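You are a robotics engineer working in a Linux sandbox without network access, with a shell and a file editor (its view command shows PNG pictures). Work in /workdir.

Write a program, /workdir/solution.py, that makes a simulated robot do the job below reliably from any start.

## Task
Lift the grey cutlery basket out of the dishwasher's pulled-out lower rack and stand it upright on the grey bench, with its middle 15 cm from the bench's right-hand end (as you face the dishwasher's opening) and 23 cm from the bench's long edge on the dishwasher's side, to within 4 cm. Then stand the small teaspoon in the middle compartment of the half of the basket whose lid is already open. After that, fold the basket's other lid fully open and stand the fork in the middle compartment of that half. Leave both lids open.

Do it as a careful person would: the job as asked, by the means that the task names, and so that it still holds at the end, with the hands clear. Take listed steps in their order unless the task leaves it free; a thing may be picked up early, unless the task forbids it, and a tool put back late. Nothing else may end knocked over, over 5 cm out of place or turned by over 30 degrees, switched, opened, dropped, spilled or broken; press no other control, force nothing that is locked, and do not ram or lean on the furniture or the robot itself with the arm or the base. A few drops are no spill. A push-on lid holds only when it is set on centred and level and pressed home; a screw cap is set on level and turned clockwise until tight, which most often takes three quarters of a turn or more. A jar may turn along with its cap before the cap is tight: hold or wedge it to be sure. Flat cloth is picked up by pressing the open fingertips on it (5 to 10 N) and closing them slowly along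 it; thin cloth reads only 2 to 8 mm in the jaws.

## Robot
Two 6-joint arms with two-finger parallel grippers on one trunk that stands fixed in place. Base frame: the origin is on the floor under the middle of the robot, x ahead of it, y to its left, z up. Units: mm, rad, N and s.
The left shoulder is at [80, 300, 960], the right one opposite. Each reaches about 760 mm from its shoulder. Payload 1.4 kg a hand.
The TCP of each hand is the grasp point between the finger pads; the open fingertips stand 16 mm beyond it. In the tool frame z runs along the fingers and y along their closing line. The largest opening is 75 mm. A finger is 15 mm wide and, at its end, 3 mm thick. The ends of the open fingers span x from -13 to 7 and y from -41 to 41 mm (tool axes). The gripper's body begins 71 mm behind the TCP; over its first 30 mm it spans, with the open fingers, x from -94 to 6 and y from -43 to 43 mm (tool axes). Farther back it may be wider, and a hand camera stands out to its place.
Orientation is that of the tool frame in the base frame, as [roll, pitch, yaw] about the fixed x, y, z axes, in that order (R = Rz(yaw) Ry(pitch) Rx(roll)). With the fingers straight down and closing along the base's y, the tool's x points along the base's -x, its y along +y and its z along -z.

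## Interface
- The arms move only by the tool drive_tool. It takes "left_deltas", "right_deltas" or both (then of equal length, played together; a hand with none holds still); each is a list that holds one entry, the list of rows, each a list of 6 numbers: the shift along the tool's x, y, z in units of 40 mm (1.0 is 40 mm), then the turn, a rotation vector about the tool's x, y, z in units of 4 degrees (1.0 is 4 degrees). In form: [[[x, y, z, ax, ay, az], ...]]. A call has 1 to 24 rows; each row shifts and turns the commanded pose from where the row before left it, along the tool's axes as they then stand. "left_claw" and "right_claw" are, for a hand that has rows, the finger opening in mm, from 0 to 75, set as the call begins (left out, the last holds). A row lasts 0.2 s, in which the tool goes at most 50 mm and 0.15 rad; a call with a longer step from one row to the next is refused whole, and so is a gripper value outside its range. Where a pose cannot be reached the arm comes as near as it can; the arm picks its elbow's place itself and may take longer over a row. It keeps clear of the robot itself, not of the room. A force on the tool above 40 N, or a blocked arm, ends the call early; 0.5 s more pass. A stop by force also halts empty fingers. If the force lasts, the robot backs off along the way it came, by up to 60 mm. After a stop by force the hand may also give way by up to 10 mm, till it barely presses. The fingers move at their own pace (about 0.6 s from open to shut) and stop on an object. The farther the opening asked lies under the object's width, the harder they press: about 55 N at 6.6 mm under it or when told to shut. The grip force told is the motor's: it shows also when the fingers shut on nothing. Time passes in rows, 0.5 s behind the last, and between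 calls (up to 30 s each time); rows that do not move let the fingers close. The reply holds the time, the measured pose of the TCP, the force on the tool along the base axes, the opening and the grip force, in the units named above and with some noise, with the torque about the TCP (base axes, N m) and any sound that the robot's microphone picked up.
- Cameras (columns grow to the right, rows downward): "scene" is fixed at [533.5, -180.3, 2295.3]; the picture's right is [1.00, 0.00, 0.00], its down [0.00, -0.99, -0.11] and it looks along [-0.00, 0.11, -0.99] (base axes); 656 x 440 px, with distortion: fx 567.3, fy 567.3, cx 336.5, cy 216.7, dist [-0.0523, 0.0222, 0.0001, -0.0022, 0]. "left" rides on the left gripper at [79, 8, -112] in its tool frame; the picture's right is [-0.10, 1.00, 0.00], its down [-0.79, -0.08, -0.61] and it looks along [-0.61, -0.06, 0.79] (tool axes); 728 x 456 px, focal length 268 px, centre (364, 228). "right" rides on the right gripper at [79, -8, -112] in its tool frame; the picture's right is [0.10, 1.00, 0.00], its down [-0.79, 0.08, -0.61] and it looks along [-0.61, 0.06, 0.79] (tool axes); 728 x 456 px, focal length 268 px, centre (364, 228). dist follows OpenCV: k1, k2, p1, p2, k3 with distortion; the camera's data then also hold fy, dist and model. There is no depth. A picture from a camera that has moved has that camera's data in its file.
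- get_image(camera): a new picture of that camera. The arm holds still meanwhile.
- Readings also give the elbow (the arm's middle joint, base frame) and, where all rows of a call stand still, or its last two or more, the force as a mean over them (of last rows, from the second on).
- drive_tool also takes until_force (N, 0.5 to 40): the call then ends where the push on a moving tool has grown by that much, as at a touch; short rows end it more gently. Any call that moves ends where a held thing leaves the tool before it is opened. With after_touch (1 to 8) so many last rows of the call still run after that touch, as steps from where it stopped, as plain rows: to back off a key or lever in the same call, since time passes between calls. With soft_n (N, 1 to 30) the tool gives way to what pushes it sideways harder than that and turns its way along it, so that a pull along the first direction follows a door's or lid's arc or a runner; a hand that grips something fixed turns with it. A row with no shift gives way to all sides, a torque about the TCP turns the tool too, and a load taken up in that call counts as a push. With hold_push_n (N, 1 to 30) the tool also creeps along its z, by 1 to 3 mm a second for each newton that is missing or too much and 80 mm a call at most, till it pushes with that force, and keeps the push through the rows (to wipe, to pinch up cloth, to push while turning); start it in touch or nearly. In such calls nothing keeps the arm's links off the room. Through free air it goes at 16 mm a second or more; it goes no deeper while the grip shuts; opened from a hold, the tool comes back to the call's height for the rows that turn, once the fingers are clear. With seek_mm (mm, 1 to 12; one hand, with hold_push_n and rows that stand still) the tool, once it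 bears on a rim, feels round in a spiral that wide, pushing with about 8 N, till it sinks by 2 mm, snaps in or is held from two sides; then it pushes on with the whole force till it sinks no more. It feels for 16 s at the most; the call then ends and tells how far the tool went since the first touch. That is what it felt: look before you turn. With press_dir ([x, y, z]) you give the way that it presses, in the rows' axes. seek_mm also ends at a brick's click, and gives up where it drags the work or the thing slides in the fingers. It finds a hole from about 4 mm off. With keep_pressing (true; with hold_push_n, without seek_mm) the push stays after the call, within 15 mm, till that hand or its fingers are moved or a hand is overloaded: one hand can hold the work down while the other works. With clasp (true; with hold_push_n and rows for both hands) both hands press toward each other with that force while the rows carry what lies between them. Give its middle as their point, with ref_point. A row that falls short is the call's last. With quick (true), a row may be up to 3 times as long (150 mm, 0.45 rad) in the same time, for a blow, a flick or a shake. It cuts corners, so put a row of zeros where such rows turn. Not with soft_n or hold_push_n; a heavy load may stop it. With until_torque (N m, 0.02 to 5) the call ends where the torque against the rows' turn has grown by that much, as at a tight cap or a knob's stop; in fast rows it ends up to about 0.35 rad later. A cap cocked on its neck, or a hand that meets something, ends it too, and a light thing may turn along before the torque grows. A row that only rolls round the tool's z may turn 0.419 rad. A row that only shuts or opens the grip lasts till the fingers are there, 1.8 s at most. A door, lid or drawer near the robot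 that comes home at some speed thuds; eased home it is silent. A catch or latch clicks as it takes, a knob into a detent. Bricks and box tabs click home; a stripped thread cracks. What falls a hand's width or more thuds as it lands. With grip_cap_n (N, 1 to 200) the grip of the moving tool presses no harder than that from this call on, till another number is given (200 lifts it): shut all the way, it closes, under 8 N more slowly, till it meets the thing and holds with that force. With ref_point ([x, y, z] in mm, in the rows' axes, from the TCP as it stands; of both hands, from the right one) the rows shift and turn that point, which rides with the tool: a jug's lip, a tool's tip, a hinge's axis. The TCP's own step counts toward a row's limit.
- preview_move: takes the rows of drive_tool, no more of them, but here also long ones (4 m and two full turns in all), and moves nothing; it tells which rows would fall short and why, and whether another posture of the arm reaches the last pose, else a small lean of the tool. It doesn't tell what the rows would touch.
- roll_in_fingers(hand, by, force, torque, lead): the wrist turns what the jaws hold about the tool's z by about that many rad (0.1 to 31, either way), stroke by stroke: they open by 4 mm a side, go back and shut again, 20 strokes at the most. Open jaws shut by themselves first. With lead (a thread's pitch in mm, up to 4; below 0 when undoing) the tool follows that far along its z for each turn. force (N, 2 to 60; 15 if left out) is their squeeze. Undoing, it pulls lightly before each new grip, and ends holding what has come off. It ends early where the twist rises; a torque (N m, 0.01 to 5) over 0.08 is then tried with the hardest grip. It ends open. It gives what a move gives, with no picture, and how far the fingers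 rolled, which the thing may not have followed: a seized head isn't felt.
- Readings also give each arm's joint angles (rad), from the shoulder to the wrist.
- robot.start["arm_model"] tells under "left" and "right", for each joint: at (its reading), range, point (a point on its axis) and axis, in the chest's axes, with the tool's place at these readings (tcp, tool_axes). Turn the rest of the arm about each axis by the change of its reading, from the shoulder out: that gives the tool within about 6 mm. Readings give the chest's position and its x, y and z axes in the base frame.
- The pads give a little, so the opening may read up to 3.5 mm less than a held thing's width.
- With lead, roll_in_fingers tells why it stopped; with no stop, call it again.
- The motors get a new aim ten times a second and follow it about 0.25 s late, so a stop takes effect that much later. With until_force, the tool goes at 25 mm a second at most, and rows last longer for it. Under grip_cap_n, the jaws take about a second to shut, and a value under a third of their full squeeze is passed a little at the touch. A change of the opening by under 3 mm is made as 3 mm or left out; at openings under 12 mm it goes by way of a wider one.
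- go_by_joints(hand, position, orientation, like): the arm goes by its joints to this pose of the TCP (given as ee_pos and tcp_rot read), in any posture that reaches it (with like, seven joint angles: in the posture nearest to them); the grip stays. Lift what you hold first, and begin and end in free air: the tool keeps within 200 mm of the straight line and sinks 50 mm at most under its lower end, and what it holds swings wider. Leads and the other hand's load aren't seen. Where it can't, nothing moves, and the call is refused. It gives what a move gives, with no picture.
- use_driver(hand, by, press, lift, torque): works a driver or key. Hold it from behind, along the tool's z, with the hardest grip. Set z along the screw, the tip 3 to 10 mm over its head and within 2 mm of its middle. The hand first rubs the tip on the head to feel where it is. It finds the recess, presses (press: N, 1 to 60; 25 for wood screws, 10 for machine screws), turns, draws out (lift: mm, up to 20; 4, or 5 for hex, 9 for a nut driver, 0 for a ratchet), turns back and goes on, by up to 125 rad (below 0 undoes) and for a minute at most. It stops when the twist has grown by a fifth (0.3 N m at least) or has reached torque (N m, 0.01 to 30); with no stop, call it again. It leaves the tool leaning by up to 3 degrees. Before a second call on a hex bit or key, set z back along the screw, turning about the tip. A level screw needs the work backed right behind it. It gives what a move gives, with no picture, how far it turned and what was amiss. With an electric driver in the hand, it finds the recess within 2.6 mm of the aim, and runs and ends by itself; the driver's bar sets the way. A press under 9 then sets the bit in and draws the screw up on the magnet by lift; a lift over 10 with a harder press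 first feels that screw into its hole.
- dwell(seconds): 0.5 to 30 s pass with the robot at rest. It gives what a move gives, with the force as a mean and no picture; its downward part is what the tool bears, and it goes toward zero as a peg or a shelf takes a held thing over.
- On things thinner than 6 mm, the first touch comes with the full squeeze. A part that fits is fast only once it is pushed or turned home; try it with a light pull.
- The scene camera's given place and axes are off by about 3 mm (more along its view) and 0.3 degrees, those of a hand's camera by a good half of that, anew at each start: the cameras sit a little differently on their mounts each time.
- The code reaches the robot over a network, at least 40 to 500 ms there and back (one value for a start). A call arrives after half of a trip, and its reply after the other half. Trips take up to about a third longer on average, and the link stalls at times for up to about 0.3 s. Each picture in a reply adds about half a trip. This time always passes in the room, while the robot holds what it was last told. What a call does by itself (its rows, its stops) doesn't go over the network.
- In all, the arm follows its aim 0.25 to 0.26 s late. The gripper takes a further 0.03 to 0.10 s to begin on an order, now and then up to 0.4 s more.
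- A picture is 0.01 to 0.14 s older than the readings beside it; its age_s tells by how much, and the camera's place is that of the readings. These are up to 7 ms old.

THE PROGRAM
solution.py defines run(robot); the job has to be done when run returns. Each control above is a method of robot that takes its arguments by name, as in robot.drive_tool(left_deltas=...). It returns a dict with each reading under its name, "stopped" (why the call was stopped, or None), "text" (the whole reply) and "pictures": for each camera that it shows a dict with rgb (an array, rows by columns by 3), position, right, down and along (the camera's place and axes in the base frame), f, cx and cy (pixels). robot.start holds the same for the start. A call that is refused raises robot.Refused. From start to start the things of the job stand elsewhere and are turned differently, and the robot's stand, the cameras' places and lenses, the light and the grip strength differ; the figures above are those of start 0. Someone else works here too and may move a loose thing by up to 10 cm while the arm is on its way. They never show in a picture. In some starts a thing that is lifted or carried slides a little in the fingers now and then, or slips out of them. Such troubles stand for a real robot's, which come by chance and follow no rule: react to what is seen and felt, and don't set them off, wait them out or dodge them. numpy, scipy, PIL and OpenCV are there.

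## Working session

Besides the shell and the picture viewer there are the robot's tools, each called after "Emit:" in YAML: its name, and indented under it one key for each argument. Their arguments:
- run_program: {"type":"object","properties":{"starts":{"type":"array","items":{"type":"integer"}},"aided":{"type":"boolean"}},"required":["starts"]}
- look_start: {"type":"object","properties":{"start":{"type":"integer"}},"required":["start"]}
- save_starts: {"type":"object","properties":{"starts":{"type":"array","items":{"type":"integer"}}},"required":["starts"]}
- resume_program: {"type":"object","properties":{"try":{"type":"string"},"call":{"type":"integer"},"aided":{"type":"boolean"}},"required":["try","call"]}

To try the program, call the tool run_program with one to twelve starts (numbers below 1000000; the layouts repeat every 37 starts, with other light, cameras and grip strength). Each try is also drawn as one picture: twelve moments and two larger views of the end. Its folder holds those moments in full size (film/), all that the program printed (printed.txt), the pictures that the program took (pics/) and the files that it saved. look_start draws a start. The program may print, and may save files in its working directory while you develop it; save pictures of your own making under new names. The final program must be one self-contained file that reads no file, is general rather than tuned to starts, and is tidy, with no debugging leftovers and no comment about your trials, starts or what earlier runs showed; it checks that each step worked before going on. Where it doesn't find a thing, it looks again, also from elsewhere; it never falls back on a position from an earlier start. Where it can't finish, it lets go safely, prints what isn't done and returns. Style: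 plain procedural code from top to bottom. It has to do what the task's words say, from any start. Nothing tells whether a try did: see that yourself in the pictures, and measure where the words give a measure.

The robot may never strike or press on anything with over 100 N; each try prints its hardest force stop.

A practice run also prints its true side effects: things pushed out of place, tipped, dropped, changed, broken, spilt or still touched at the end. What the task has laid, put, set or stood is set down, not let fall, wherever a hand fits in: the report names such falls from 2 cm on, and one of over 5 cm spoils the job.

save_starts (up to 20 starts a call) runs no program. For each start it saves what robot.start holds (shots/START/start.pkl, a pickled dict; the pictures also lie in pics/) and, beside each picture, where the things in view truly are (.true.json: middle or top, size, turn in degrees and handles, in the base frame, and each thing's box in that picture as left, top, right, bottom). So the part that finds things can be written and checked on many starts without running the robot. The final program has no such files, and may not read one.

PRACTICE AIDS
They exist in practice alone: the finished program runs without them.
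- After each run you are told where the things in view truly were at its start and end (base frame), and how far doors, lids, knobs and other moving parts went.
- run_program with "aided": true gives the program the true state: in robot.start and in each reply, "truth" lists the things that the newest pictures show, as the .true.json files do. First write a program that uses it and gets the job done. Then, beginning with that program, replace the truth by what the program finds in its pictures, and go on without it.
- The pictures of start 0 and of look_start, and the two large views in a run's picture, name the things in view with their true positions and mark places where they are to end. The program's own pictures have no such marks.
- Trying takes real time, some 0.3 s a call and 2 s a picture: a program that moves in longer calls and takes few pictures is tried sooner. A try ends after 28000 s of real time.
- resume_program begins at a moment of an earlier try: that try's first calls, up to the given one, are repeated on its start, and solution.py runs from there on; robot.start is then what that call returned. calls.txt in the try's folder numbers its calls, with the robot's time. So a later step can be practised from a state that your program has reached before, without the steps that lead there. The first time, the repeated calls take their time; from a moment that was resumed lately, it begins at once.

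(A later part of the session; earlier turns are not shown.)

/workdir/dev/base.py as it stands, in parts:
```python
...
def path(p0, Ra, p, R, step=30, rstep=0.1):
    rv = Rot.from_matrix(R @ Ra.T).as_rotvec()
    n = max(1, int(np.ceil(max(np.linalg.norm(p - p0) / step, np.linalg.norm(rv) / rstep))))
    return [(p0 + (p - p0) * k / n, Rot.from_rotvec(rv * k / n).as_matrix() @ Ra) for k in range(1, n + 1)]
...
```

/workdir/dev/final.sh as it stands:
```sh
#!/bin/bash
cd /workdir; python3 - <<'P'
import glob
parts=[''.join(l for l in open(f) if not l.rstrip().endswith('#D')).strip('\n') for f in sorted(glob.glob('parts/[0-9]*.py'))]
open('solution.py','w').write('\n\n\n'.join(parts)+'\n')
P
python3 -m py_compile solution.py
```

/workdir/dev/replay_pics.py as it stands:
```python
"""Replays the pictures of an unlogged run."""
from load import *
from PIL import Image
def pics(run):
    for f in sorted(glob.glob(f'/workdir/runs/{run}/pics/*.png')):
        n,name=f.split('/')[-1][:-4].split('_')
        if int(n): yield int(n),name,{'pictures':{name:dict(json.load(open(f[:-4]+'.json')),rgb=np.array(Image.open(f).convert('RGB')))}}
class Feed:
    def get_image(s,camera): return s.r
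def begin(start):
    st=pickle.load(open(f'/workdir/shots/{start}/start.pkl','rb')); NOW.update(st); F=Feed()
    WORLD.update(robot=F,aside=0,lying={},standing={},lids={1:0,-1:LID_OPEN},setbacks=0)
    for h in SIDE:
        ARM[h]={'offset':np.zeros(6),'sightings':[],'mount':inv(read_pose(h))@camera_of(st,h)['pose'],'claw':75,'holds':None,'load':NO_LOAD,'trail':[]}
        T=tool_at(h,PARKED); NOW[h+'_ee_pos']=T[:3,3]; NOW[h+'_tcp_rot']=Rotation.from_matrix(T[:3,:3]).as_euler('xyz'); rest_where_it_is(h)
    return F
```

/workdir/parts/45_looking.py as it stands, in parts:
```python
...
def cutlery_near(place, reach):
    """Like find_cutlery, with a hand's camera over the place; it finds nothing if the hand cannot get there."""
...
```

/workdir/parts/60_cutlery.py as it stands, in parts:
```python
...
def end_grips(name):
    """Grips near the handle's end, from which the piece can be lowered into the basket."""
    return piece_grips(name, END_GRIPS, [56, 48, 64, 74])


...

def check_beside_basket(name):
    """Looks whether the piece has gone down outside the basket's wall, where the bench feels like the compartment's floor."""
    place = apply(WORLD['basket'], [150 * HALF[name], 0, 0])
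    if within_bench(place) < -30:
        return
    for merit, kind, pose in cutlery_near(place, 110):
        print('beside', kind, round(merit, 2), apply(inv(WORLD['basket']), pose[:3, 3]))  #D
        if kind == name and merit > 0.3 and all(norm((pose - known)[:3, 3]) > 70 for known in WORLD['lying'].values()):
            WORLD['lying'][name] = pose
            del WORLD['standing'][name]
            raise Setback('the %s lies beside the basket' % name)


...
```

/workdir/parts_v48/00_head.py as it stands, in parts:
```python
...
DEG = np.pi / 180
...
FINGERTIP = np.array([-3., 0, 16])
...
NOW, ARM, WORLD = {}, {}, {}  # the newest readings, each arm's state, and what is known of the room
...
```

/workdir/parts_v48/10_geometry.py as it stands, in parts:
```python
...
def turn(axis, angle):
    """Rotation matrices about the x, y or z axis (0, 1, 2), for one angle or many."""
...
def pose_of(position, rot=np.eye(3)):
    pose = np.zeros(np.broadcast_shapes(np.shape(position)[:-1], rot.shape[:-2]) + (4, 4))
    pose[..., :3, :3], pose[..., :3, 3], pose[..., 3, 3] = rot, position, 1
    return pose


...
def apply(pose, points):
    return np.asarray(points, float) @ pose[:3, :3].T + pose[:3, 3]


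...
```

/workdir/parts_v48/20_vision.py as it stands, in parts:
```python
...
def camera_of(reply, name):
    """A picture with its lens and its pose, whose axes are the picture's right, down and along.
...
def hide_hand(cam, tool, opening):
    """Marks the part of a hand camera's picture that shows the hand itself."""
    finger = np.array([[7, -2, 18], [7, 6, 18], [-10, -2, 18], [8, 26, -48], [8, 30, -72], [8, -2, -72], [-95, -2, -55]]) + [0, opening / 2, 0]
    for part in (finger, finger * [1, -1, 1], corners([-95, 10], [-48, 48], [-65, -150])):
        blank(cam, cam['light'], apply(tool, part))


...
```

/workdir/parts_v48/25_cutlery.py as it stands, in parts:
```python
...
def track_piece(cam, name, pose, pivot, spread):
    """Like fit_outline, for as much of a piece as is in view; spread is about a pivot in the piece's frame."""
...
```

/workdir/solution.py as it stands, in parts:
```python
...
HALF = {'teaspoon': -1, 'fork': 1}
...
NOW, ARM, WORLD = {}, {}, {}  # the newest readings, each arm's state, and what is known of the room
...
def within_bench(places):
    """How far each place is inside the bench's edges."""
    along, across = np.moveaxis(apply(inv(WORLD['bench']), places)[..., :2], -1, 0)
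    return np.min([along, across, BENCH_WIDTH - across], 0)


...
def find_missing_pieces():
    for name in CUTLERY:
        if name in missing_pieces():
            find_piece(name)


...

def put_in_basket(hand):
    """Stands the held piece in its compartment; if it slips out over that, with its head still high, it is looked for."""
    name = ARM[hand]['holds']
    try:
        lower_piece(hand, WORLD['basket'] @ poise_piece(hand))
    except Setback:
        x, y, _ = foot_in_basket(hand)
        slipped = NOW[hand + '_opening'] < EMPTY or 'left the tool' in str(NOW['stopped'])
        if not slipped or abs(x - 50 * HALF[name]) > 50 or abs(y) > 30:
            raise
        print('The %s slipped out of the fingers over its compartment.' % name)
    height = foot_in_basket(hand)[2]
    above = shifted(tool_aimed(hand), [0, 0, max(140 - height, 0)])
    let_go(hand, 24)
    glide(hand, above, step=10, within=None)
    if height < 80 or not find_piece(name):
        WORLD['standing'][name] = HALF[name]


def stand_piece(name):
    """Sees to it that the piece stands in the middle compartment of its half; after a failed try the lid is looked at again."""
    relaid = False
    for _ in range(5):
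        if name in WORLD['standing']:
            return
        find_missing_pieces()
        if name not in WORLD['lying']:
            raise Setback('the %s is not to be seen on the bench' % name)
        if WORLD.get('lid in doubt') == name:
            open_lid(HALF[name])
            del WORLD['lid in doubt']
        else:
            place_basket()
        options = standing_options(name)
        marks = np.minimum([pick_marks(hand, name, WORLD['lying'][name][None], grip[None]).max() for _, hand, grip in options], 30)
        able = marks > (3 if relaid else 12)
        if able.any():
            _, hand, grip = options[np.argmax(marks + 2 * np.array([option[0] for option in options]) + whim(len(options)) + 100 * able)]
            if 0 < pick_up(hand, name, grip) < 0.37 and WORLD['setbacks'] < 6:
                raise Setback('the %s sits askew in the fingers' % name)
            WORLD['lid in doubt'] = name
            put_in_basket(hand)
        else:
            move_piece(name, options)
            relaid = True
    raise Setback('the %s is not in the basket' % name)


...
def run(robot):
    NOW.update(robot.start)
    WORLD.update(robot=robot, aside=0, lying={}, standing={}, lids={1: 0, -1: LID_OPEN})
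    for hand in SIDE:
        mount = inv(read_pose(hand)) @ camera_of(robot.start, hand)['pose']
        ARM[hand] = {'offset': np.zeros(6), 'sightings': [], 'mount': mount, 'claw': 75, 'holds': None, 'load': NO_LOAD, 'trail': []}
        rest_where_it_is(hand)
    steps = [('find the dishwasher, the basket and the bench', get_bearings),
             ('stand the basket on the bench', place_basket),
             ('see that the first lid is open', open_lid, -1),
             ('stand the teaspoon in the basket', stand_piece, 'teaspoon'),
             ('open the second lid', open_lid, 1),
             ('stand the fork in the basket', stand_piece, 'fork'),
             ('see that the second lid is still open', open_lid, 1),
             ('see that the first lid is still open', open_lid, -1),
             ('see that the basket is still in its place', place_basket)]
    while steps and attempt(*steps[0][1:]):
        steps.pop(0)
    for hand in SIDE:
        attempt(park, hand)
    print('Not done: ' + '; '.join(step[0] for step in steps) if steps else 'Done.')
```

```bash
cd /workdir/dev; export OMP_NUM_THREADS=1 OPENBLAS_NUM_THREADS=1; cat load.py | head -20; cat > t166.py <<'E'
from replay_pics import *
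import time
F=begin(2014)
def cam_of(f,name,op=8):
    r={'pictures':{name:dict(json.load(open(f[:-4]+'.json')),rgb=np.array(Image.open(f).convert('RGB')))}}
    cam=camera_of(r,name); read=cam['pose']@inv(ARM[name]['mount']); hide_hand(cam,read,op); return cam,read
def swings(cam,T,name,grip,angles):
    tip=apply(grip,FINGERTIP); out=[]
    for a in angles:
        p=T@inv(grip)@pose_of(tip,turn(1,a*DEG))@pose_of(-tip)
        q,s=track_piece(cam,name,p,tip,[7,1.5,.5,.01,.05,.04]); out.append(round(float(s),2))
    return out
g=end_grips('teaspoon'); print([(round(np.arcsin(-x[2,2])/DEG),x[2,0]>0) for x in g])
grip=[x for x in g if round(np.arcsin(-x[2,2])/DEG)==64 and x[2,0]>0][0]
A=range(-60,61,10); print(list(A))
for f,h in [('051_start2014/pics/207_left','left'),('049_start2014/pics/190_left','left'),('049_start2014/pics/352_left','left'),('049_start2014/pics/348_right','right'),('049_start2014/pics/218_right','right'),('049_start2014/pics/245_right','right')]:
    cam,T=cam_of('/workdir/runs/'+f+'.png',h); t=time.time(); print(f,swings(cam,T,'teaspoon',grip,A),round(time.time()-t,1))
E
python3 t166.py
```

```text
"""Loads the parts into one namespace, for offline tests."""
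import glob,pickle,json,sys,time
for f in sorted(glob.glob('/workdir/parts/[0-9]*.py')): exec(compile(open(f).read(),f,'exec'))
np.set_printoptions(precision=1,suppress=True,linewidth=170)
def shot(s):
    st=pickle.load(open(f'/workdir/shots/{s}/start.pkl','rb'));t={}
    for c in ('left','right','scene'): t.update({x['name']:x for x in json.load(open(f'/workdir/shots/{s}/pics/000_{c}.true.json'))['things']})
    return st,t
def grid(ims,cols):
    H=max(i.shape[0] for i in ims);W=max(i.shape[1] for i in ims)
    M=np.zeros((H*((len(ims)+cols-1)//cols),W*cols,3),np.uint8)
    for k,i in enumerate(ims): M[k//cols*H:k//cols*H+i.shape[0],k%cols*W:k%cols*W+i.shape[1]]=i
    return M
def bgr(rgb,sc=1,gamma=1):
    im=np.uint8(255*(np.clip(np.nan_to_num(rgb),0,255)/255)**gamma)[:,:,::-1]
    return np.ascontiguousarray(cv2.resize(im,None,fx=sc,fy=sc,interpolation=cv2.INTER_CUBIC if sc>1 else cv2.INTER_AREA))
def draw(img,c,P,col=(0,0,255),sc=1):
    P=np.asarray(P,float);Q=np.concatenate([np.linspace(a,b,12) for a,b in zip(P,P[1:])]) if len(P)>1 else P
    ok=apply(inv(c['pose']),Q)[:,2]>5
    uv=(project(c,Q[ok])+.5)*sc-.5
[(56, np.True_), (56, np.False_), (48, np.False_), (64, np.True_), (64, np.False_), (74, np.True_), (74, np.False_)]
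[-60, -50, -40, -30, -20, -10, 0, 10, 20, 30, 40, 50, 60]
051_start2014/pics/207_left [0.25, 0.37, 0.38, 0.35, 0.42, 0.29, 0.15, 0.17, 0.2, 0.26, 0.32, 0.19, 0.08] 0.8
049_start2014/pics/190_left [0.18, 0.23, 0.24, 0.34, 0.2, 0.24, 0.26, 0.41, 0.2, 0.28, 0.27, 0.2, 0.09] 0.8
049_start2014/pics/352_left [0.08, 0.18, 0.04, 0.19, 0.13, 0.16, 0.16, 0.14, 0.2, 0.16, 0.18, 0.14, 0.19] 0.9
049_start2014/pics/348_right [0.03, 0.08, 0.04, 0.13, 0.14, 0.23, 0.27, 0.13, 0.2, 0.16, 0.18, 0.19, 0.19] 0.9
049_start2014/pics/218_right [-0.01, 0.13, 0.06, 0.02, 0.01, -0.08, 0.02, -0.1, -0.06, -0.08, -0.09, -0.06, -0.01] 0.9
049_start2014/pics/245_right [0.09, 0.07, 0.19, 0.2, 0.14, 0.12, 0.1, 0.1, 0.15, 0.09, 0.29, 0.03, 0.17] 0.8
```

```bash
cd /workdir; sed -n '/^def come_free/,/^def [a-z_]*(/p' parts/*.py; grep -n "^def " parts/40_motion* | tr '\n' ' '; ls runs/052_start2014/pics
```

```text
def come_free(hand):
    """Puts back what the hand still holds, and draws the hand back till it has room."""
    arm, stopped = ARM[hand], NOW.get('stopped')
    if arm['holds'] and set_claw(hand, 0) > EMPTY:
        heights = tool_at(hand, np.array(arm['trail']))[:, 2, 3]
        retrace(hand, np.argmax(heights >= min(heights[0] + 35, heights.max())) + 1)
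        sink_to_touch(hand, 90, heights[0])
        let_go(hand, 45)
        arm['trail'] = arm['approach']
    arm.update(holds=None, load=NO_LOAD)
    if arm['claw'] == 0 and NOW[hand + '_opening'] > EMPTY:
        set_claw(hand, 45)
    if arm['trail']:
        trail = np.array(arm['trail'] + [arm['aim']])
        gaps = clearance(hand, trail, obstacles(hand), max(arm['claw'], 28))
        if gaps[-1] < 10 and arm['claw'] < 28:
            set_claw(hand, 28)
        away = norm(tool_at(hand, trail)[:, :3, 3] - read_pose(hand)[:3, 3], axis=1) >= 30 * bool(stopped)
        roomy = np.flatnonzero(away & (gaps > 25))
        retrace(hand, roomy[-1] + 1 if len(roomy) else gaps.argmax() + 1)
    arm['trail'] = []


def other(hand):
3:def read_pose(hand): 7:def read_joints(hand): 12:def true_tool(hand, q): 16:def joints_to_reach(hand, poses): 20:def tool_now(hand): 24:def tool_aimed(hand): 28:def rest_where_it_is(hand): 32:def drive(hand, way, claw=None, **options): 57:def apart(first, second, lever): 63:def settle(hand, within): 75:def glide(hand, poses, step=25.0, within=2.0, claw=None): 86:def travel(hand, goal, within=3.0, claw=None): 103:def set_claw(hand, claw, **options): 108:def park(hand): 115:def lag(hand): 120:def sink_to_touch(hand, most, expected=np.inf, firmly=5.0): 135:def check_grip(hand, name): 145:def note_hold(hand, name, grip): 150:def take_hold(hand, name, grip): 157:def let_go(hand, claw): 165:def held_pose(hand): 169:def retrace(hand, keep): 178:def come_free(hand): 201:def other(hand): 219_left.json
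219_left.png
```

```bash
cd /workdir; export OMP_NUM_THREADS=1 OPENBLAS_NUM_THREADS=1; cat > /tmp/e.py <<'E'
import sys,re;sys.path.insert(0,'/workdir/dev');from ed import *
import glob
f=glob.glob('/workdir/parts/60*')[0]; s=open(f).read()
a=s.index('def check_beside_basket'); b=s.index('def put_in_basket'); s=s[:a]+s[b:]
s=s.replace("        check_beside_basket(name)\n","")
s=s.replace('''def stand_piece(name):
''','''def look_beside_basket(name):
    """Notes the piece as lying if it has come down outside the basket, where the bench feels like the compartment's floor."""
    place = apply(WORLD['basket'], [150 * HALF[name], 0, 0])
    for merit, kind, pose in cutlery_near(place, 110) if within_bench(place) > -30 else []:
        print('beside', kind, round(merit, 2), apply(inv(WORLD['basket']), pose[:3, 3]))  #D
        if kind == name and merit > 0.3 and all(norm((pose - known)[:3, 3]) > 70 for known in WORLD['lying'].values()):
            print('The %s lies beside the basket.' % name)
            WORLD['lying'][name] = pose
            del WORLD['standing'][name]
            return


def stand_piece(name):
''')
old="""        if name in WORLD['standing']:
            return
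        find_missing_pieces()
"""
assert old in s
s=s.replace(old,"""        if name in WORLD['standing']:
            look_beside_basket(name)
        if name in WORLD['standing']:
            return
        find_missing_pieces()
""")
open(f,'w').write(s)
sub('90',"""             ('see that the second lid is still open', open_lid, 1),
""","""             ('see that the teaspoon is still in the basket', stand_piece, 'teaspoon'),
             ('see that the second lid is still open', open_lid, 1),
""")
E
python3 /tmp/e.py && bash dev/final.sh && python3 /tmp/u.py; cp solution.py final_v49.py; diff final_v48.py final_v49.py
```

```text
undefined set()
1177a1178,1188
> def cutlery_near(place, reach):
>     """Like find_cutlery, with a hand's camera over the place; it finds nothing if the hand cannot get there."""
>     hand = 'left' if place[1] > -60 else 'right'
>     park(other(hand))
>     square = place + np.array([(-115, 0, 0), (115, 0, 0), (0, -115, 0), (0, 115, 0)])
>     try:
>         return find_cutlery(look_from(hand, place + [0, 0, 300], square, AT_WORK), place, reach, 6)
>     except Setback:
>         return []
> 
> 
1192,1198c1203
<         hand = 'left' if place[1] > -60 else 'right'
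<         park(other(hand))
<         square = place + np.array([(-115, 0, 0), (115, 0, 0), (0, -115, 0), (0, 115, 0)])
<         try:
<             finds = find_cutlery(look_from(hand, place + [0, 0, 300], square, AT_WORK), place, 200, 6)
<         except Setback:
<             continue
---
>         finds = cutlery_near(place, 200)
1813c1818,1819
<         lower_piece(hand, WORLD['basket'] @ poise_piece(hand))
---
>         within_basket = poise_piece(hand)
>         lower_piece(hand, WORLD['basket'] @ within_basket)
1827a1834,1844
> def look_beside_basket(name):
>     """Notes the piece as lying if it has come down outside the basket, where the bench feels like the compartment's floor."""
>     place = apply(WORLD['basket'], [150 * HALF[name], 0, 0])
>     for merit, kind, pose in cutlery_near(place, 110) if within_bench(place) > -30 else []:
>         if kind == name and merit > 0.3 and all(norm((pose - known)[:3, 3]) > 70 for known in WORLD['lying'].values()):
>             print('The %s lies beside the basket.' % name)
>             WORLD['lying'][name] = pose
>             del WORLD['standing'][name]
>             return
> 
> 
1832a1850,1851
>             look_beside_basket(name)
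>         if name in WORLD['standing']:
1904a1924
>              ('see that the teaspoon is still in the basket', stand_piece, 'teaspoon'),
```

Emit:
run_program:
  starts: [2024,2025,2026,2027,2028,2029,2030,2031,2032,2033,2034,2035]

```text
start 2024: the program ran to its end; ended at 473 s after 218 calls; force stops 0; side effects: none; picture: runs/053_start2024/film.png
truly, at the start (base frame, mm): cutlery basket middle [696.0, -236.0, 946.0], turned 165.0 degrees; loading bench top [1000.0, 85.0, 710.0], turned -180.0 degrees; teaspoon middle [429.0, 256.0, 717.0], turned -68.0 degrees; right basket lid middle [649.0, -224.0, 965.0], turned to -0.0 degrees (shut 0.0, open 86.0); fork middle [284.0, 285.0, 721.0], turned 126.0 degrees; steel dishwasher lower rack middle [710.0, -292.0, 880.0], slid to 525.0 (shut 0.0, open 525.0); left basket lid middle [710.0, -240.0, 1001.0], turned to 86.0 degrees (shut 0.0, open 86.0); steel dishwasher door middle [717.0, -266.0, 764.0], turned to 90.0 degrees (shut 0.0, open 90.0)
truly, at the end (base frame, mm): cutlery basket middle [331.0, -45.0, 819.0], turned -105.0 degrees; loading bench top [1000.0, 85.0, 710.0], turned -180.0 degrees; teaspoon middle [334.0, -6.0, 780.0], turned 57.0 degrees; basket middle left well top [341.0, -7.0, 713.0], turned -105.0 degrees; right basket lid middle [327.0, -59.0, 874.0], turned to 86.0 degrees (shut 0.0, open 86.0); fork middle [323.0, -81.0, 809.0], turned -99.0 degrees; left basket lid middle [334.0, -31.0, 874.0], turned to 86.0 degrees (shut 0.0, open 86.0)
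truly, parts that move: right basket lid turns from 0 (shut) to 86 (open) degrees: -0 at the start, -0 to 86 on the way, 86 at the end; steel dishwasher lower rack slides from 0 (shut) to 525 (open) mm: 525 at the start, 525 to 525 on the way, 525 at the end; left basket lid turns from 0 (shut) to 86 (open) degrees: 86 at the start, 81.3 to 86 on the way, 86 at the end; steel dishwasher door turns from 0 (shut) to 90 (open) degrees: 90 at the start, 90 to 90 on the way, 90 at the end; steel dishwasher tablet cover slides from 0 (shut) to 66 (open) mm: 66 at the start, 66 to 66 on the way, 66 at the end; steel dishwasher cover release key slides from 0 (shut) to 2 (open) mm: -0 at the start, -0 to -0 on the way, -0 at the end
Done.

start 2025: the program ran to its end; ended at 633 s after 284 calls; force stops 0; side effects: none; picture: runs/053_start2025/film.png
truly, at the start (base frame, mm): cutlery basket middle [746.0, -236.0, 946.0], turned 165.0 degrees; loading bench top [1050.0, 85.0, 710.0], turned -180.0 degrees; teaspoon middle [587.0, 198.0, 717.0], turned -49.0 degrees; right basket lid middle [699.0, -224.0, 965.0], turned to -0.0 degrees (shut 0.0, open 86.0); fork middle [366.0, 210.0, 721.0], turned 9.0 degrees; basket middle right well top [709.0, -226.0, 840.0], turned 165.0 degrees
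truly, at the end (base frame, mm): cutlery basket middle [379.0, -54.0, 819.0], turned -105.0 degrees; loading bench top [1050.0, 85.0, 710.0], turned -180.0 degrees; teaspoon middle [380.0, -16.0, 780.0], turned 44.0 degrees; basket middle left well top [388.0, -16.0, 713.0], turned -105.0 degrees; right basket lid middle [375.0, -68.0, 874.0], turned to 86.0 degrees (shut 0.0, open 86.0); fork middle [370.0, -90.0, 809.0], turned -96.0 degrees; basket middle right well top [369.0, -91.0, 713.0], turned -105.0 degrees; left basket lid middle [382.0, -39.0, 874.0], turned to 86.0 degrees (shut 0.0, open 86.0)
truly, parts that move: right basket lid turns from 0 (shut) to 86 (open) degrees: -0 at the start, -0 to 86 on the way, 86 at the end; steel dishwasher tablet cover slides from 0 (shut) to 66 (open) mm: 66 at the start, 66 to 66 on the way, 66 at the end; left basket lid turns from 0 (shut) to 86 (open) degrees: 86 at the start, 79.9 to 86 on the way, 86 at the end; steel dishwasher lower rack slides from 0 (shut) to 525 (open) mm: 525 at the start, 525 to 525 on the way, 525 at the end; steel dishwasher door turns from 0 (shut) to 90 (open) degrees: 90 at the start, 90 to 90 on the way, 90 at the end; steel dishwasher cover release key slides from 0 (shut) to 2 (open) mm: -0 at the start, -0 to -0 on the way, -0 at the end
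Setback: the left hand does not hold the teaspoon: it is 1.1 mm open
Done.

start 2026: the program ran to its end; ended at 447 s after 219 calls; force stops 0; side effects: none; picture: runs/053_start2026/film.png
truly, at the start (base frame, mm): cutlery basket middle [696.0, -286.0, 946.0], turned 165.0 degrees; loading bench top [1000.0, 35.0, 710.0], turned -180.0 degrees; teaspoon middle [430.0, 254.0, 717.0], turned 95.0 degrees; right basket lid middle [649.0, -274.0, 965.0], turned to -0.0 degrees (shut 0.0, open 86.0); fork middle [281.0, 247.0, 721.0], turned 43.0 degrees; basket middle right well top [659.0, -276.0, 840.0], turned 165.0 degrees; steel dishwasher lower rack middle [710.0, -342.0, 880.0], slid to 525.0 (shut 0.0, open 525.0); left basket lid middle [710.0, -290.0, 1001.0], turned to 86.0 degrees (shut 0.0, open 86.0); steel dishwasher door middle [717.0, -316.0, 764.0], turned to 90.0 degrees (shut 0.0, open 90.0)
truly, at the end (base frame, mm): cutlery basket middle [334.0, -98.0, 819.0], turned -104.0 degrees; loading bench top [1000.0, 35.0, 710.0], turned -180.0 degrees; teaspoon middle [348.0, -62.0, 780.0], turned 71.0 degrees; basket middle left well top [344.0, -60.0, 713.0], turned -104.0 degrees; right basket lid middle [330.0, -112.0, 874.0], turned to 86.0 degrees (shut 0.0, open 86.0); fork middle [326.0, -134.0, 809.0], turned -97.0 degrees; left basket lid middle [338.0, -84.0, 874.0], turned to 85.9 degrees (shut 0.0, open 86.0)
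truly, parts that move: right basket lid turns from 0 (shut) to 86 (open) degrees: -0 at the start, -0 to 86 on the way, 86 at the end; steel dishwasher lower rack slides from 0 (shut) to 525 (open) mm: 525 at the start, 525 to 525 on the way, 525 at the end; left basket lid turns from 0 (shut) to 86 (open) degrees: 86 at the start, 82.8 to 86 on the way, 85.9 at the end; steel dishwasher door turns from 0 (shut) to 90 (open) degrees: 90 at the start, 90 to 90 on the way, 90 at the end; steel dishwasher tablet cover slides from 0 (shut) to 66 (open) mm: 66 at the start, 66 to 66 on the way, 66 at the end; steel dishwasher cover release key slides from 0 (shut) to 2 (open) mm: -0 at the start, -0 to -0 on the way, -0 at the end
Done.

start 2027: the program ran to its end; ended at 499 s after 268 calls; force stops 0; side effects: none; picture: runs/053_start2027/film.png
truly, at the start (base frame, mm): cutlery basket middle [696.0, -236.0, 946.0], turned 165.0 degrees; loading bench top [1000.0, 85.0, 710.0], turned -180.0 degrees; teaspoon middle [296.0, 141.0, 717.0], turned 147.0 degrees; right basket lid middle [649.0, -224.0, 965.0], turned to -0.0 degrees (shut 0.0, open 86.0); fork middle [354.0, 324.0, 721.0], turned -179.0 degrees; basket middle right well top [659.0, -226.0, 840.0], turned 165.0 degrees; steel dishwasher lower rack middle [710.0, -292.0, 880.0], slid to 525.0 (shut 0.0, open 525.0); left basket lid middle [710.0, -240.0, 1001.0], turned to 86.0 degrees (shut 0.0, open 86.0); steel dishwasher door middle [717.0, -266.0, 764.0], turned to 90.0 degrees (shut 0.0, open 90.0)
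truly, at the end (base frame, mm): cutlery basket middle [335.0, -41.0, 819.0], turned -105.0 degrees; loading bench top [1000.0, 85.0, 710.0], turned -180.0 degrees; teaspoon middle [360.0, -7.0, 778.0], turned 110.0 degrees; basket middle left well top [346.0, -4.0, 713.0], turned -105.0 degrees; right basket lid middle [332.0, -55.0, 874.0], turned to 86.0 degrees (shut 0.0, open 86.0); fork middle [326.0, -80.0, 808.0], turned -104.0 degrees; basket middle right well top [325.0, -79.0, 713.0], turned -105.0 degrees; left basket lid middle [339.0, -27.0, 874.0], turned to 86.0 degrees (shut 0.0, open 86.0)
truly, parts that move: right basket lid turns from 0 (shut) to 86 (open) degrees: -0 at the start, -0 to 86 on the way, 86 at the end; steel dishwasher lower rack slides from 0 (shut) to 525 (open) mm: 525 at the start, 525 to 525 on the way, 525 at the end; left basket lid turns from 0 (shut) to 86 (open) degrees: 86 at the start, 79.7 to 86 on the way, 86 at the end; steel dishwasher door turns from 0 (shut) to 90 (open) degrees: 90 at the start, 90 to 90 on the way, 90 at the end; steel dishwasher tablet cover slides from 0 (shut) to 66 (open) mm: 66 at the start, 66 to 66 on the way, 66 at the end; steel dishwasher cover release key slides from 0 (shut) to 2 (open) mm: -0 at the start, -0 to -0 on the way, -0 at the end
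Setback: the teaspoon is not where it was
Done.

start 2028: the program ran to its end; ended at 525 s after 268 calls; force stops 0; side effects: none; picture: runs/053_start2028/film.png
truly, at the start (base frame, mm): cutlery basket middle [696.0, -236.0, 946.0], turned 165.0 degrees; loading bench top [1000.0, 85.0, 710.0], turned -180.0 degrees; teaspoon middle [515.0, 154.0, 717.0], turned 17.0 degrees; right basket lid middle [649.0, -224.0, 965.0], turned to -0.0 degrees (shut 0.0, open 86.0); fork middle [371.0, 304.0, 721.0], turned -16.0 degrees; steel dishwasher lower rack middle [710.0, -292.0, 880.0], slid to 525.0 (shut 0.0, open 525.0); left basket lid middle [710.0, -240.0, 1001.0], turned to 86.0 degrees (shut 0.0, open 86.0); steel dishwasher door middle [717.0, -266.0, 764.0], turned to 90.0 degrees (shut 0.0, open 90.0)
truly, at the end (base frame, mm): cutlery basket middle [332.0, -41.0, 819.0], turned -105.0 degrees; loading bench top [1000.0, 85.0, 710.0], turned -180.0 degrees; teaspoon middle [345.0, -4.0, 780.0], turned 74.0 degrees; basket middle left well top [343.0, -3.0, 713.0], turned -105.0 degrees; right basket lid middle [328.0, -55.0, 874.0], turned to 86.0 degrees (shut 0.0, open 86.0); fork middle [323.0, -76.0, 809.0], turned -112.0 degrees; left basket lid middle [336.0, -27.0, 874.0], turned to 86.0 degrees (shut 0.0, open 86.0)
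truly, parts that move: right basket lid turns from 0 (shut) to 86 (open) degrees: -0 at the start, -0 to 86 on the way, 86 at the end; steel dishwasher lower rack slides from 0 (shut) to 525 (open) mm: 525 at the start, 525 to 525 on the way, 525 at the end; left basket lid turns from 0 (shut) to 86 (open) degrees: 86 at the start, 79.7 to 86 on the way, 86 at the end; steel dishwasher door turns from 0 (shut) to 90 (open) degrees: 90 at the start, 90 to 90 on the way, 90 at the end; steel dishwasher tablet cover slides from 0 (shut) to 66 (open) mm: 66 at the start, 66 to 66 on the way, 66 at the end; steel dishwasher cover release key slides from 0 (shut) to 2 (open) mm: -0 at the start, -0 to -0 on the way, -0 at the end
Done.

start 2029: the program ran to its end; ended at 839 s after 425 calls; force stops 1, the hardest at 40 N; side effects: none; picture: runs/053_start2029/film.png
truly, at the start (base frame, mm): cutlery basket middle [696.0, -236.0, 946.0], turned 165.0 degrees; loading bench top [1000.0, 85.0, 710.0], turned -180.0 degrees; teaspoon middle [529.0, 275.0, 717.0], turned -152.0 degrees; right basket lid middle [649.0, -224.0, 965.0], turned to -0.0 degrees (shut 0.0, open 86.0); fork middle [263.0, 296.0, 721.0], turned 17.0 degrees; basket middle right well top [659.0, -226.0, 840.0], turned 165.0 degrees; steel dishwasher lower rack middle [710.0, -292.0, 880.0], slid to 525.0 (shut 0.0, open 525.0); left basket lid middle [710.0, -240.0, 1001.0], turned to 86.0 degrees (shut 0.0, open 86.0); steel dishwasher door middle [717.0, -266.0, 764.0], turned to 90.0 degrees (shut 0.0, open 90.0)
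truly, at the end (base frame, mm): cutlery basket middle [333.0, -33.0, 819.0], turned -105.0 degrees; loading bench top [1000.0, 85.0, 710.0], turned -180.0 degrees; teaspoon middle [342.0, -2.0, 780.0], turned 74.0 degrees; right basket lid middle [330.0, -47.0, 874.0], turned to 86.0 degrees (shut 0.0, open 86.0); fork middle [317.0, -68.0, 809.0], turned -71.0 degrees; basket middle right well top [323.0, -70.0, 713.0], turned -105.0 degrees; left basket lid middle [337.0, -18.0, 874.0], turned to 85.9 degrees (shut 0.0, open 86.0)
truly, parts that move: right basket lid turns from 0 (shut) to 86 (open) degrees: -0 at the start, -0 to 86 on the way, 86 at the end; steel dishwasher lower rack slides from 0 (shut) to 525 (open) mm: 525 at the start, 524.9 to 525 on the way, 524.9 at the end; left basket lid turns from 0 (shut) to 86 (open) degrees: 86 at the start, 84 to 86 on the way, 85.9 at the end; steel dishwasher door turns from 0 (shut) to 90 (open) degrees: 90 at the start, 90 to 90 on the way, 90 at the end; steel dishwasher tablet cover slides from 0 (shut) to 66 (open) mm: 66 at the start, 66 to 66 on the way, 66 at the end; steel dishwasher cover release key slides from 0 (shut) to 2 (open) mm: -0 at the start, -0 to -0 on the way, -0 at the end; steel dishwasher programme dial turns from 0 (shut) to 135 (open) degrees: 90 at the start, 90 to 90 on the way, 90 at the end
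Setback: the left arm was stopped in row 17 (left hand): the held thing left the tool; the commanded pose is now the measured one
Setback: the left arm was stopped in row 1 (left hand): the force on the tool passed its limit at 40 N (the readings are from after the stop); the commanded pose is now the measured one
Setback: the right arm was stopped in row 7 (right hand): the held thing left the tool; the commanded pose is now the measured one
Done.

start 2030: the program ran to its end; ended at 565 s after 253 calls; force stops 0; side effects: none; picture: runs/053_start2030/film.png
truly, at the start (base frame, mm): cutlery basket middle [696.0, -286.0, 946.0], turned 165.0 degrees; loading bench top [1000.0, 35.0, 710.0], turned -180.0 degrees; teaspoon middle [470.0, 103.0, 717.0], turned -15.0 degrees; basket middle left well top [734.0, -296.0, 840.0], turned 165.0 degrees; right basket lid middle [649.0, -274.0, 965.0], turned to -0.0 degrees (shut 0.0, open 86.0); fork middle [436.0, 266.0, 721.0], turned -42.0 degrees; basket middle right well top [659.0, -276.0, 840.0], turned 165.0 degrees; steel dishwasher lower rack middle [710.0, -342.0, 880.0], slid to 525.0 (shut 0.0, open 525.0); left basket lid middle [710.0, -290.0, 1001.0], turned to 86.0 degrees (shut 0.0, open 86.0); steel dishwasher door middle [717.0, -316.0, 764.0], turned to 90.0 degrees (shut 0.0, open 90.0)
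truly, at the end (base frame, mm): cutlery basket middle [333.0, -93.0, 819.0], turned -104.0 degrees; loading bench top [1000.0, 35.0, 710.0], turned -180.0 degrees; teaspoon middle [329.0, -54.0, 778.0], turned 28.0 degrees; right basket lid middle [329.0, -107.0, 874.0], turned to 86.0 degrees (shut 0.0, open 86.0); fork middle [328.0, -130.0, 809.0], turned -106.0 degrees; left basket lid middle [337.0, -79.0, 874.0], turned to 86.0 degrees (shut 0.0, open 86.0)
truly, parts that move: right basket lid turns from 0 (shut) to 86 (open) degrees: -0 at the start, -0 to 86 on the way, 86 at the end; steel dishwasher lower rack slides from 0 (shut) to 525 (open) mm: 525 at the start, 525 to 525 on the way, 525 at the end; left basket lid turns from 0 (shut) to 86 (open) degrees: 86 at the start, 85.4 to 86 on the way, 86 at the end; steel dishwasher door turns from 0 (shut) to 90 (open) degrees: 90 at the start, 90 to 90 on the way, 90 at the end; steel dishwasher tablet cover slides from 0 (shut) to 66 (open) mm: 66 at the start, 66 to 66 on the way, 66 at the end; steel dishwasher cover release key slides from 0 (shut) to 2 (open) mm: -0 at the start, -0 to -0 on the way, -0 at the end
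Setback: the left arm was stopped in row 1 (left hand): the held thing left the tool; the commanded pose is now the measured one
Done.

start 2031: the program ran to its end; ended at 1473 s after 464 calls; force stops 0; side effects: none; picture: runs/053_start2031/film.png
truly, at the start (base frame, mm): cutlery basket middle [696.0, -236.0, 946.0], turned 165.0 degrees; loading bench top [1000.0, 85.0, 710.0], turned -180.0 degrees; teaspoon middle [379.0, 327.0, 717.0], turned -96.0 degrees; right basket lid middle [649.0, -224.0, 965.0], turned to -0.0 degrees (shut 0.0, open 86.0); fork middle [250.0, 313.0, 721.0], turned 90.0 degrees; basket middle right well top [659.0, -226.0, 840.0], turned 165.0 degrees; steel dishwasher lower rack middle [710.0, -292.0, 880.0], slid to 525.0 (shut 0.0, open 525.0); left basket lid middle [710.0, -240.0, 1001.0], turned to 86.0 degrees (shut 0.0, open 86.0); steel dishwasher door middle [717.0, -266.0, 764.0], turned to 90.0 degrees (shut 0.0, open 90.0)
truly, at the end (base frame, mm): cutlery basket middle [332.0, -41.0, 819.0], turned -106.0 degrees; loading bench top [1000.0, 85.0, 710.0], turned -180.0 degrees; teaspoon middle [325.0, 3.0, 778.0], turned 42.0 degrees; right basket lid middle [318.0, -88.0, 838.0], turned to -0.0 degrees (shut 0.0, open 86.0); fork middle [250.0, 313.0, 721.0], turned 90.0 degrees; basket middle right well top [321.0, -79.0, 713.0], turned -106.0 degrees; left basket lid middle [336.0, -27.0, 874.0], turned to 86.0 degrees (shut 0.0, open 86.0)
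truly, parts that move: right basket lid turns from 0 (shut) to 86 (open) degrees: -0 at the start, -0 to -0 on the way, -0 at the end; steel dishwasher lower rack slides from 0 (shut) to 525 (open) mm: 525 at the start, 524.9 to 525 on the way, 524.9 at the end; left basket lid turns from 0 (shut) to 86 (open) degrees: 86 at the start, 85.8 to 86 on the way, 86 at the end; steel dishwasher door turns from 0 (shut) to 90 (open) degrees: 90 at the start, 90 to 90 on the way, 90 at the end; steel dishwasher tablet cover slides from 0 (shut) to 66 (open) mm: 66 at the start, 66 to 66 on the way, 66 at the end; steel dishwasher cover release key slides from 0 (shut) to 2 (open) mm: -0 at the start, -0 to -0 on the way, -0 at the end
Setback: the teaspoon is not where it was
Setback: the left hand does not hold the teaspoon: it is 1.1 mm open
Setback: the left hand does not hold the teaspoon: it is 1.1 mm open
Setback: the left arm was stopped in row 2 (left hand): the held thing left the tool; the commanded pose is now the measured one
Setback: the teaspoon is not to be seen on the bench
Setback: the teaspoon is not to be seen on the bench
Setback: the teaspoon is not to be seen on the bench
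Setback: the teaspoon is not to be seen on the bench
Setback: the teaspoon is not to be seen on the bench
Setback: the teaspoon is not to be seen on the bench
Not done: stand the teaspoon in the basket; open the second lid; stand the fork in the basket; see that the teaspoon is still in the basket; see that the second lid is still open; see that the first lid is still open; see that the basket is still in its place

start 2032: the program ran to its end; ended at 720 s after 382 calls; force stops 0; side effects: none; picture: runs/053_start2032/film.png
truly, at the start (base frame, mm): cutlery basket middle [696.0, -236.0, 946.0], turned 165.0 degrees; loading bench top [1000.0, 85.0, 710.0], turned -180.0 degrees; teaspoon middle [333.0, 172.0, 717.0], turned 9.0 degrees; right basket lid middle [649.0, -224.0, 965.0], turned to -0.0 degrees (shut 0.0, open 86.0); fork middle [348.0, 281.0, 721.0], turned 150.0 degrees; basket middle right well top [659.0, -226.0, 840.0], turned 165.0 degrees; steel dishwasher lower rack middle [710.0, -292.0, 880.0], slid to 525.0 (shut 0.0, open 525.0); left basket lid middle [710.0, -240.0, 1001.0], turned to 86.0 degrees (shut 0.0, open 86.0); steel dishwasher door middle [717.0, -266.0, 764.0], turned to 90.0 degrees (shut 0.0, open 90.0)
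truly, at the end (base frame, mm): cutlery basket middle [329.0, -42.0, 819.0], turned -105.0 degrees; loading bench top [1000.0, 85.0, 710.0], turned -180.0 degrees; teaspoon middle [333.0, -2.0, 779.0], turned 55.0 degrees; basket middle left well top [339.0, -4.0, 713.0], turned -105.0 degrees; right basket lid middle [326.0, -56.0, 874.0], turned to 86.0 degrees (shut 0.0, open 86.0); fork middle [318.0, -81.0, 809.0], turned -103.0 degrees; basket middle right well top [320.0, -80.0, 713.0], turned -105.0 degrees; left basket lid middle [333.0, -28.0, 874.0], turned to 86.0 degrees (shut 0.0, open 86.0)
truly, parts that move: right basket lid turns from 0 (shut) to 86 (open) degrees: -0 at the start, -0 to 86 on the way, 86 at the end; steel dishwasher lower rack slides from 0 (shut) to 525 (open) mm: 525 at the start, 524.9 to 525 on the way, 524.9 at the end; left basket lid turns from 0 (shut) to 86 (open) degrees: 86 at the start, 81.9 to 86 on the way, 86 at the end; steel dishwasher door turns from 0 (shut) to 90 (open) degrees: 90 at the start, 90 to 90 on the way, 90 at the end; steel dishwasher tablet cover slides from 0 (shut) to 66 (open) mm: 66 at the start, 66 to 66 on the way, 66 at the end; steel dishwasher cover release key slides from 0 (shut) to 2 (open) mm: -0 at the start, -0 to -0 on the way, -0 at the end
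Setback: the teaspoon is not where it was
Setback: the left hand does not hold the teaspoon: it is 2.0 mm open
Setback: the left hand does not hold the teaspoon: it is 0.0 mm open
Done.

start 2033: the program ran to its end; ended at 708 s after 335 calls; force stops 2, the hardest at 40 N; side effects: none; picture: runs/053_start2033/film.png
truly, at the start (base frame, mm): cutlery basket middle [696.0, -236.0, 946.0], turned 165.0 degrees; loading bench top [1000.0, 85.0, 710.0], turned -180.0 degrees; teaspoon middle [483.0, 217.0, 717.0], turned 71.0 degrees; right basket lid middle [649.0, -224.0, 965.0], turned to -0.0 degrees (shut 0.0, open 86.0); fork middle [242.0, 243.0, 721.0], turned 87.0 degrees; basket middle right well top [659.0, -226.0, 840.0], turned 165.0 degrees; steel dishwasher lower rack middle [710.0, -292.0, 880.0], slid to 525.0 (shut 0.0, open 525.0); left basket lid middle [710.0, -240.0, 1001.0], turned to 86.0 degrees (shut 0.0, open 86.0); steel dishwasher door middle [717.0, -266.0, 764.0], turned to 90.0 degrees (shut 0.0, open 90.0)
truly, at the end (base frame, mm): cutlery basket middle [331.0, -46.0, 819.0], turned -103.0 degrees; loading bench top [1000.0, 85.0, 710.0], turned -180.0 degrees; teaspoon middle [358.0, -4.0, 779.0], turned 173.0 degrees; basket middle left well top [340.0, -8.0, 713.0], turned -103.0 degrees; right basket lid middle [328.0, -60.0, 874.0], turned to 86.0 degrees (shut 0.0, open 86.0); fork middle [329.0, -76.0, 810.0], turned -101.0 degrees; basket middle right well top [322.0, -84.0, 713.0], turned -103.0 degrees; left basket lid middle [335.0, -31.0, 874.0], turned to 85.9 degrees (shut 0.0, open 86.0)
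truly, parts that move: right basket lid turns from 0 (shut) to 86 (open) degrees: -0 at the start, -0 to 86 on the way, 86 at the end; steel dishwasher lower rack slides from 0 (shut) to 525 (open) mm: 525 at the start, 525 to 525 on the way, 525 at the end; left basket lid turns from 0 (shut) to 86 (open) degrees: 86 at the start, 85.7 to 86 on the way, 85.9 at the end; steel dishwasher door turns from 0 (shut) to 90 (open) degrees: 90 at the start, 90 to 90 on the way, 90 at the end; steel dishwasher tablet cover slides from 0 (shut) to 66 (open) mm: 66 at the start, 66 to 66 on the way, 66 at the end; steel dishwasher cover release key slides from 0 (shut) to 2 (open) mm: -0 at the start, -0 to -0 on the way, -0 at the end; front cup shelf turns from 0 (shut) to 95 (open) degrees: -0 at the start, -0 to -0 on the way, -0 at the end
Setback: the right arm cannot follow the line
The teaspoon slipped out of the fingers over its compartment.
Setback: the fork is not where it was
Setback: the left arm was stopped in row 1 (left hand): the force on the tool passed its limit at 40 N (the readings are from after the stop); the commanded pose is now the measured one
Setback: the left arm was stopped in row 1 (left hand): the force on the tool passed its limit at 40 N (the readings are from after the stop); the commanded pose is now the measured one
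Setback: the fork cannot be taken that way
Setback: the fork is not where it was
Done.

start 2034: the program ran to its end; ended at 735 s after 354 calls; force stops 0; side effects: none; picture: runs/053_start2034/film.png
truly, at the start (base frame, mm): cutlery basket middle [696.0, -236.0, 946.0], turned 165.0 degrees; loading bench top [1000.0, 85.0, 710.0], turned -180.0 degrees; teaspoon middle [441.0, 156.0, 717.0], turned -153.0 degrees; right basket lid middle [649.0, -224.0, 965.0], turned to -0.0 degrees (shut 0.0, open 86.0); fork middle [265.0, 232.0, 721.0], turned 148.0 degrees; basket middle right well top [659.0, -226.0, 840.0], turned 165.0 degrees; steel dishwasher lower rack middle [710.0, -292.0, 880.0], slid to 525.0 (shut 0.0, open 525.0); left basket lid middle [710.0, -240.0, 1001.0], turned to 86.0 degrees (shut 0.0, open 86.0); steel dishwasher door middle [717.0, -266.0, 764.0], turned to 90.0 degrees (shut 0.0, open 90.0)
truly, at the end (base frame, mm): cutlery basket middle [333.0, -39.0, 819.0], turned -105.0 degrees; loading bench top [1000.0, 85.0, 710.0], turned -180.0 degrees; teaspoon middle [342.0, -1.0, 779.0], turned 68.0 degrees; basket middle left well top [343.0, -1.0, 713.0], turned -105.0 degrees; right basket lid middle [329.0, -53.0, 874.0], turned to 86.0 degrees (shut 0.0, open 86.0); fork middle [325.0, -73.0, 810.0], turned -106.0 degrees; basket middle right well top [322.0, -76.0, 713.0], turned -105.0 degrees; left basket lid middle [337.0, -24.0, 874.0], turned to 85.9 degrees (shut 0.0, open 86.0)
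truly, parts that move: right basket lid turns from 0 (shut) to 86 (open) degrees: -0 at the start, -0 to 86 on the way, 86 at the end; steel dishwasher lower rack slides from 0 (shut) to 525 (open) mm: 525 at the start, 524.9 to 525 on the way, 524.9 at the end; left basket lid turns from 0 (shut) to 86 (open) degrees: 86 at the start, 83 to 86 on the way, 85.9 at the end; steel dishwasher door turns from 0 (shut) to 90 (open) degrees: 90 at the start, 90 to 90 on the way, 90 at the end; steel dishwasher tablet cover slides from 0 (shut) to 66 (open) mm: 66 at the start, 66 to 66 on the way, 66 at the end; steel dishwasher cover release key slides from 0 (shut) to 2 (open) mm: -0 at the start, -0 to -0 on the way, -0 at the end
Setback: the teaspoon is not where it was
Setback: the left arm was stopped in row 1 (left hand): the held thing left the tool; the commanded pose is now the measured one
Setback: the left arm was stopped in row 4 (left hand): the held thing left the tool; the commanded pose is now the measured one
Done.

start 2035: the program ran to its end; ended at 588 s after 270 calls; force stops 0; side effects: none; picture: runs/053_start2035/film.png
truly, at the start (base frame, mm): cutlery basket middle [696.0, -236.0, 946.0], turned 165.0 degrees; loading bench top [1000.0, 85.0, 710.0], turned -180.0 degrees; teaspoon middle [428.0, 250.0, 717.0], turned -57.0 degrees; right basket lid middle [649.0, -224.0, 965.0], turned to -0.0 degrees (shut 0.0, open 86.0); fork middle [223.0, 226.0, 721.0], turned 66.0 degrees; basket middle right well top [659.0, -226.0, 840.0], turned 165.0 degrees; steel dishwasher lower rack middle [710.0, -292.0, 880.0], slid to 525.0 (shut 0.0, open 525.0); left basket lid middle [710.0, -240.0, 1001.0], turned to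 86.0 degrees (shut 0.0, open 86.0); steel dishwasher door middle [717.0, -266.0, 764.0], turned to 90.0 degrees (shut 0.0, open 90.0)
truly, at the end (base frame, mm): cutlery basket middle [330.0, -38.0, 819.0], turned -104.0 degrees; loading bench top [1000.0, 85.0, 710.0], turned -180.0 degrees; teaspoon middle [331.0, 1.0, 779.0], turned 47.0 degrees; right basket lid middle [326.0, -52.0, 874.0], turned to 86.0 degrees (shut 0.0, open 86.0); fork middle [321.0, -78.0, 808.0], turned -102.0 degrees; basket middle right well top [320.0, -76.0, 713.0], turned -104.0 degrees; left basket lid middle [334.0, -24.0, 874.0], turned to 86.0 degrees (shut 0.0, open 86.0)
truly, parts that move: right basket lid turns from 0 (shut) to 86 (open) degrees: -0 at the start, -0 to 86 on the way, 86 at the end; steel dishwasher lower rack slides from 0 (shut) to 525 (open) mm: 525 at the start, 525 to 525 on the way, 525 at the end; left basket lid turns from 0 (shut) to 86 (open) degrees: 86 at the start, 82.8 to 86 on the way, 86 at the end; steel dishwasher door turns from 0 (shut) to 90 (open) degrees: 90 at the start, 90 to 90 on the way, 90 at the end; steel dishwasher tablet cover slides from 0 (shut) to 66 (open) mm: 66 at the start, 66 to 66 on the way, 66 at the end; steel dishwasher cover release key slides from 0 (shut) to 2 (open) mm: -0 at the start, -0 to -0 on the way, -0 at the end
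Setback: the fork cannot be taken that way
Done.
```

```bash
cd /workdir; cmp solution.py final_v49.py && cmp solution.py runs/053_start2035/solution.py && echo "solution.py is the version just tried"; grep -c '#D' solution.py; grep -nE '\bopen\(|pickle|imread|imwrite|truth|/workdir' solution.py; python3 -m py_compile solution.py && echo compiles
```

```text
solution.py is the version just tried
0
compiles
```

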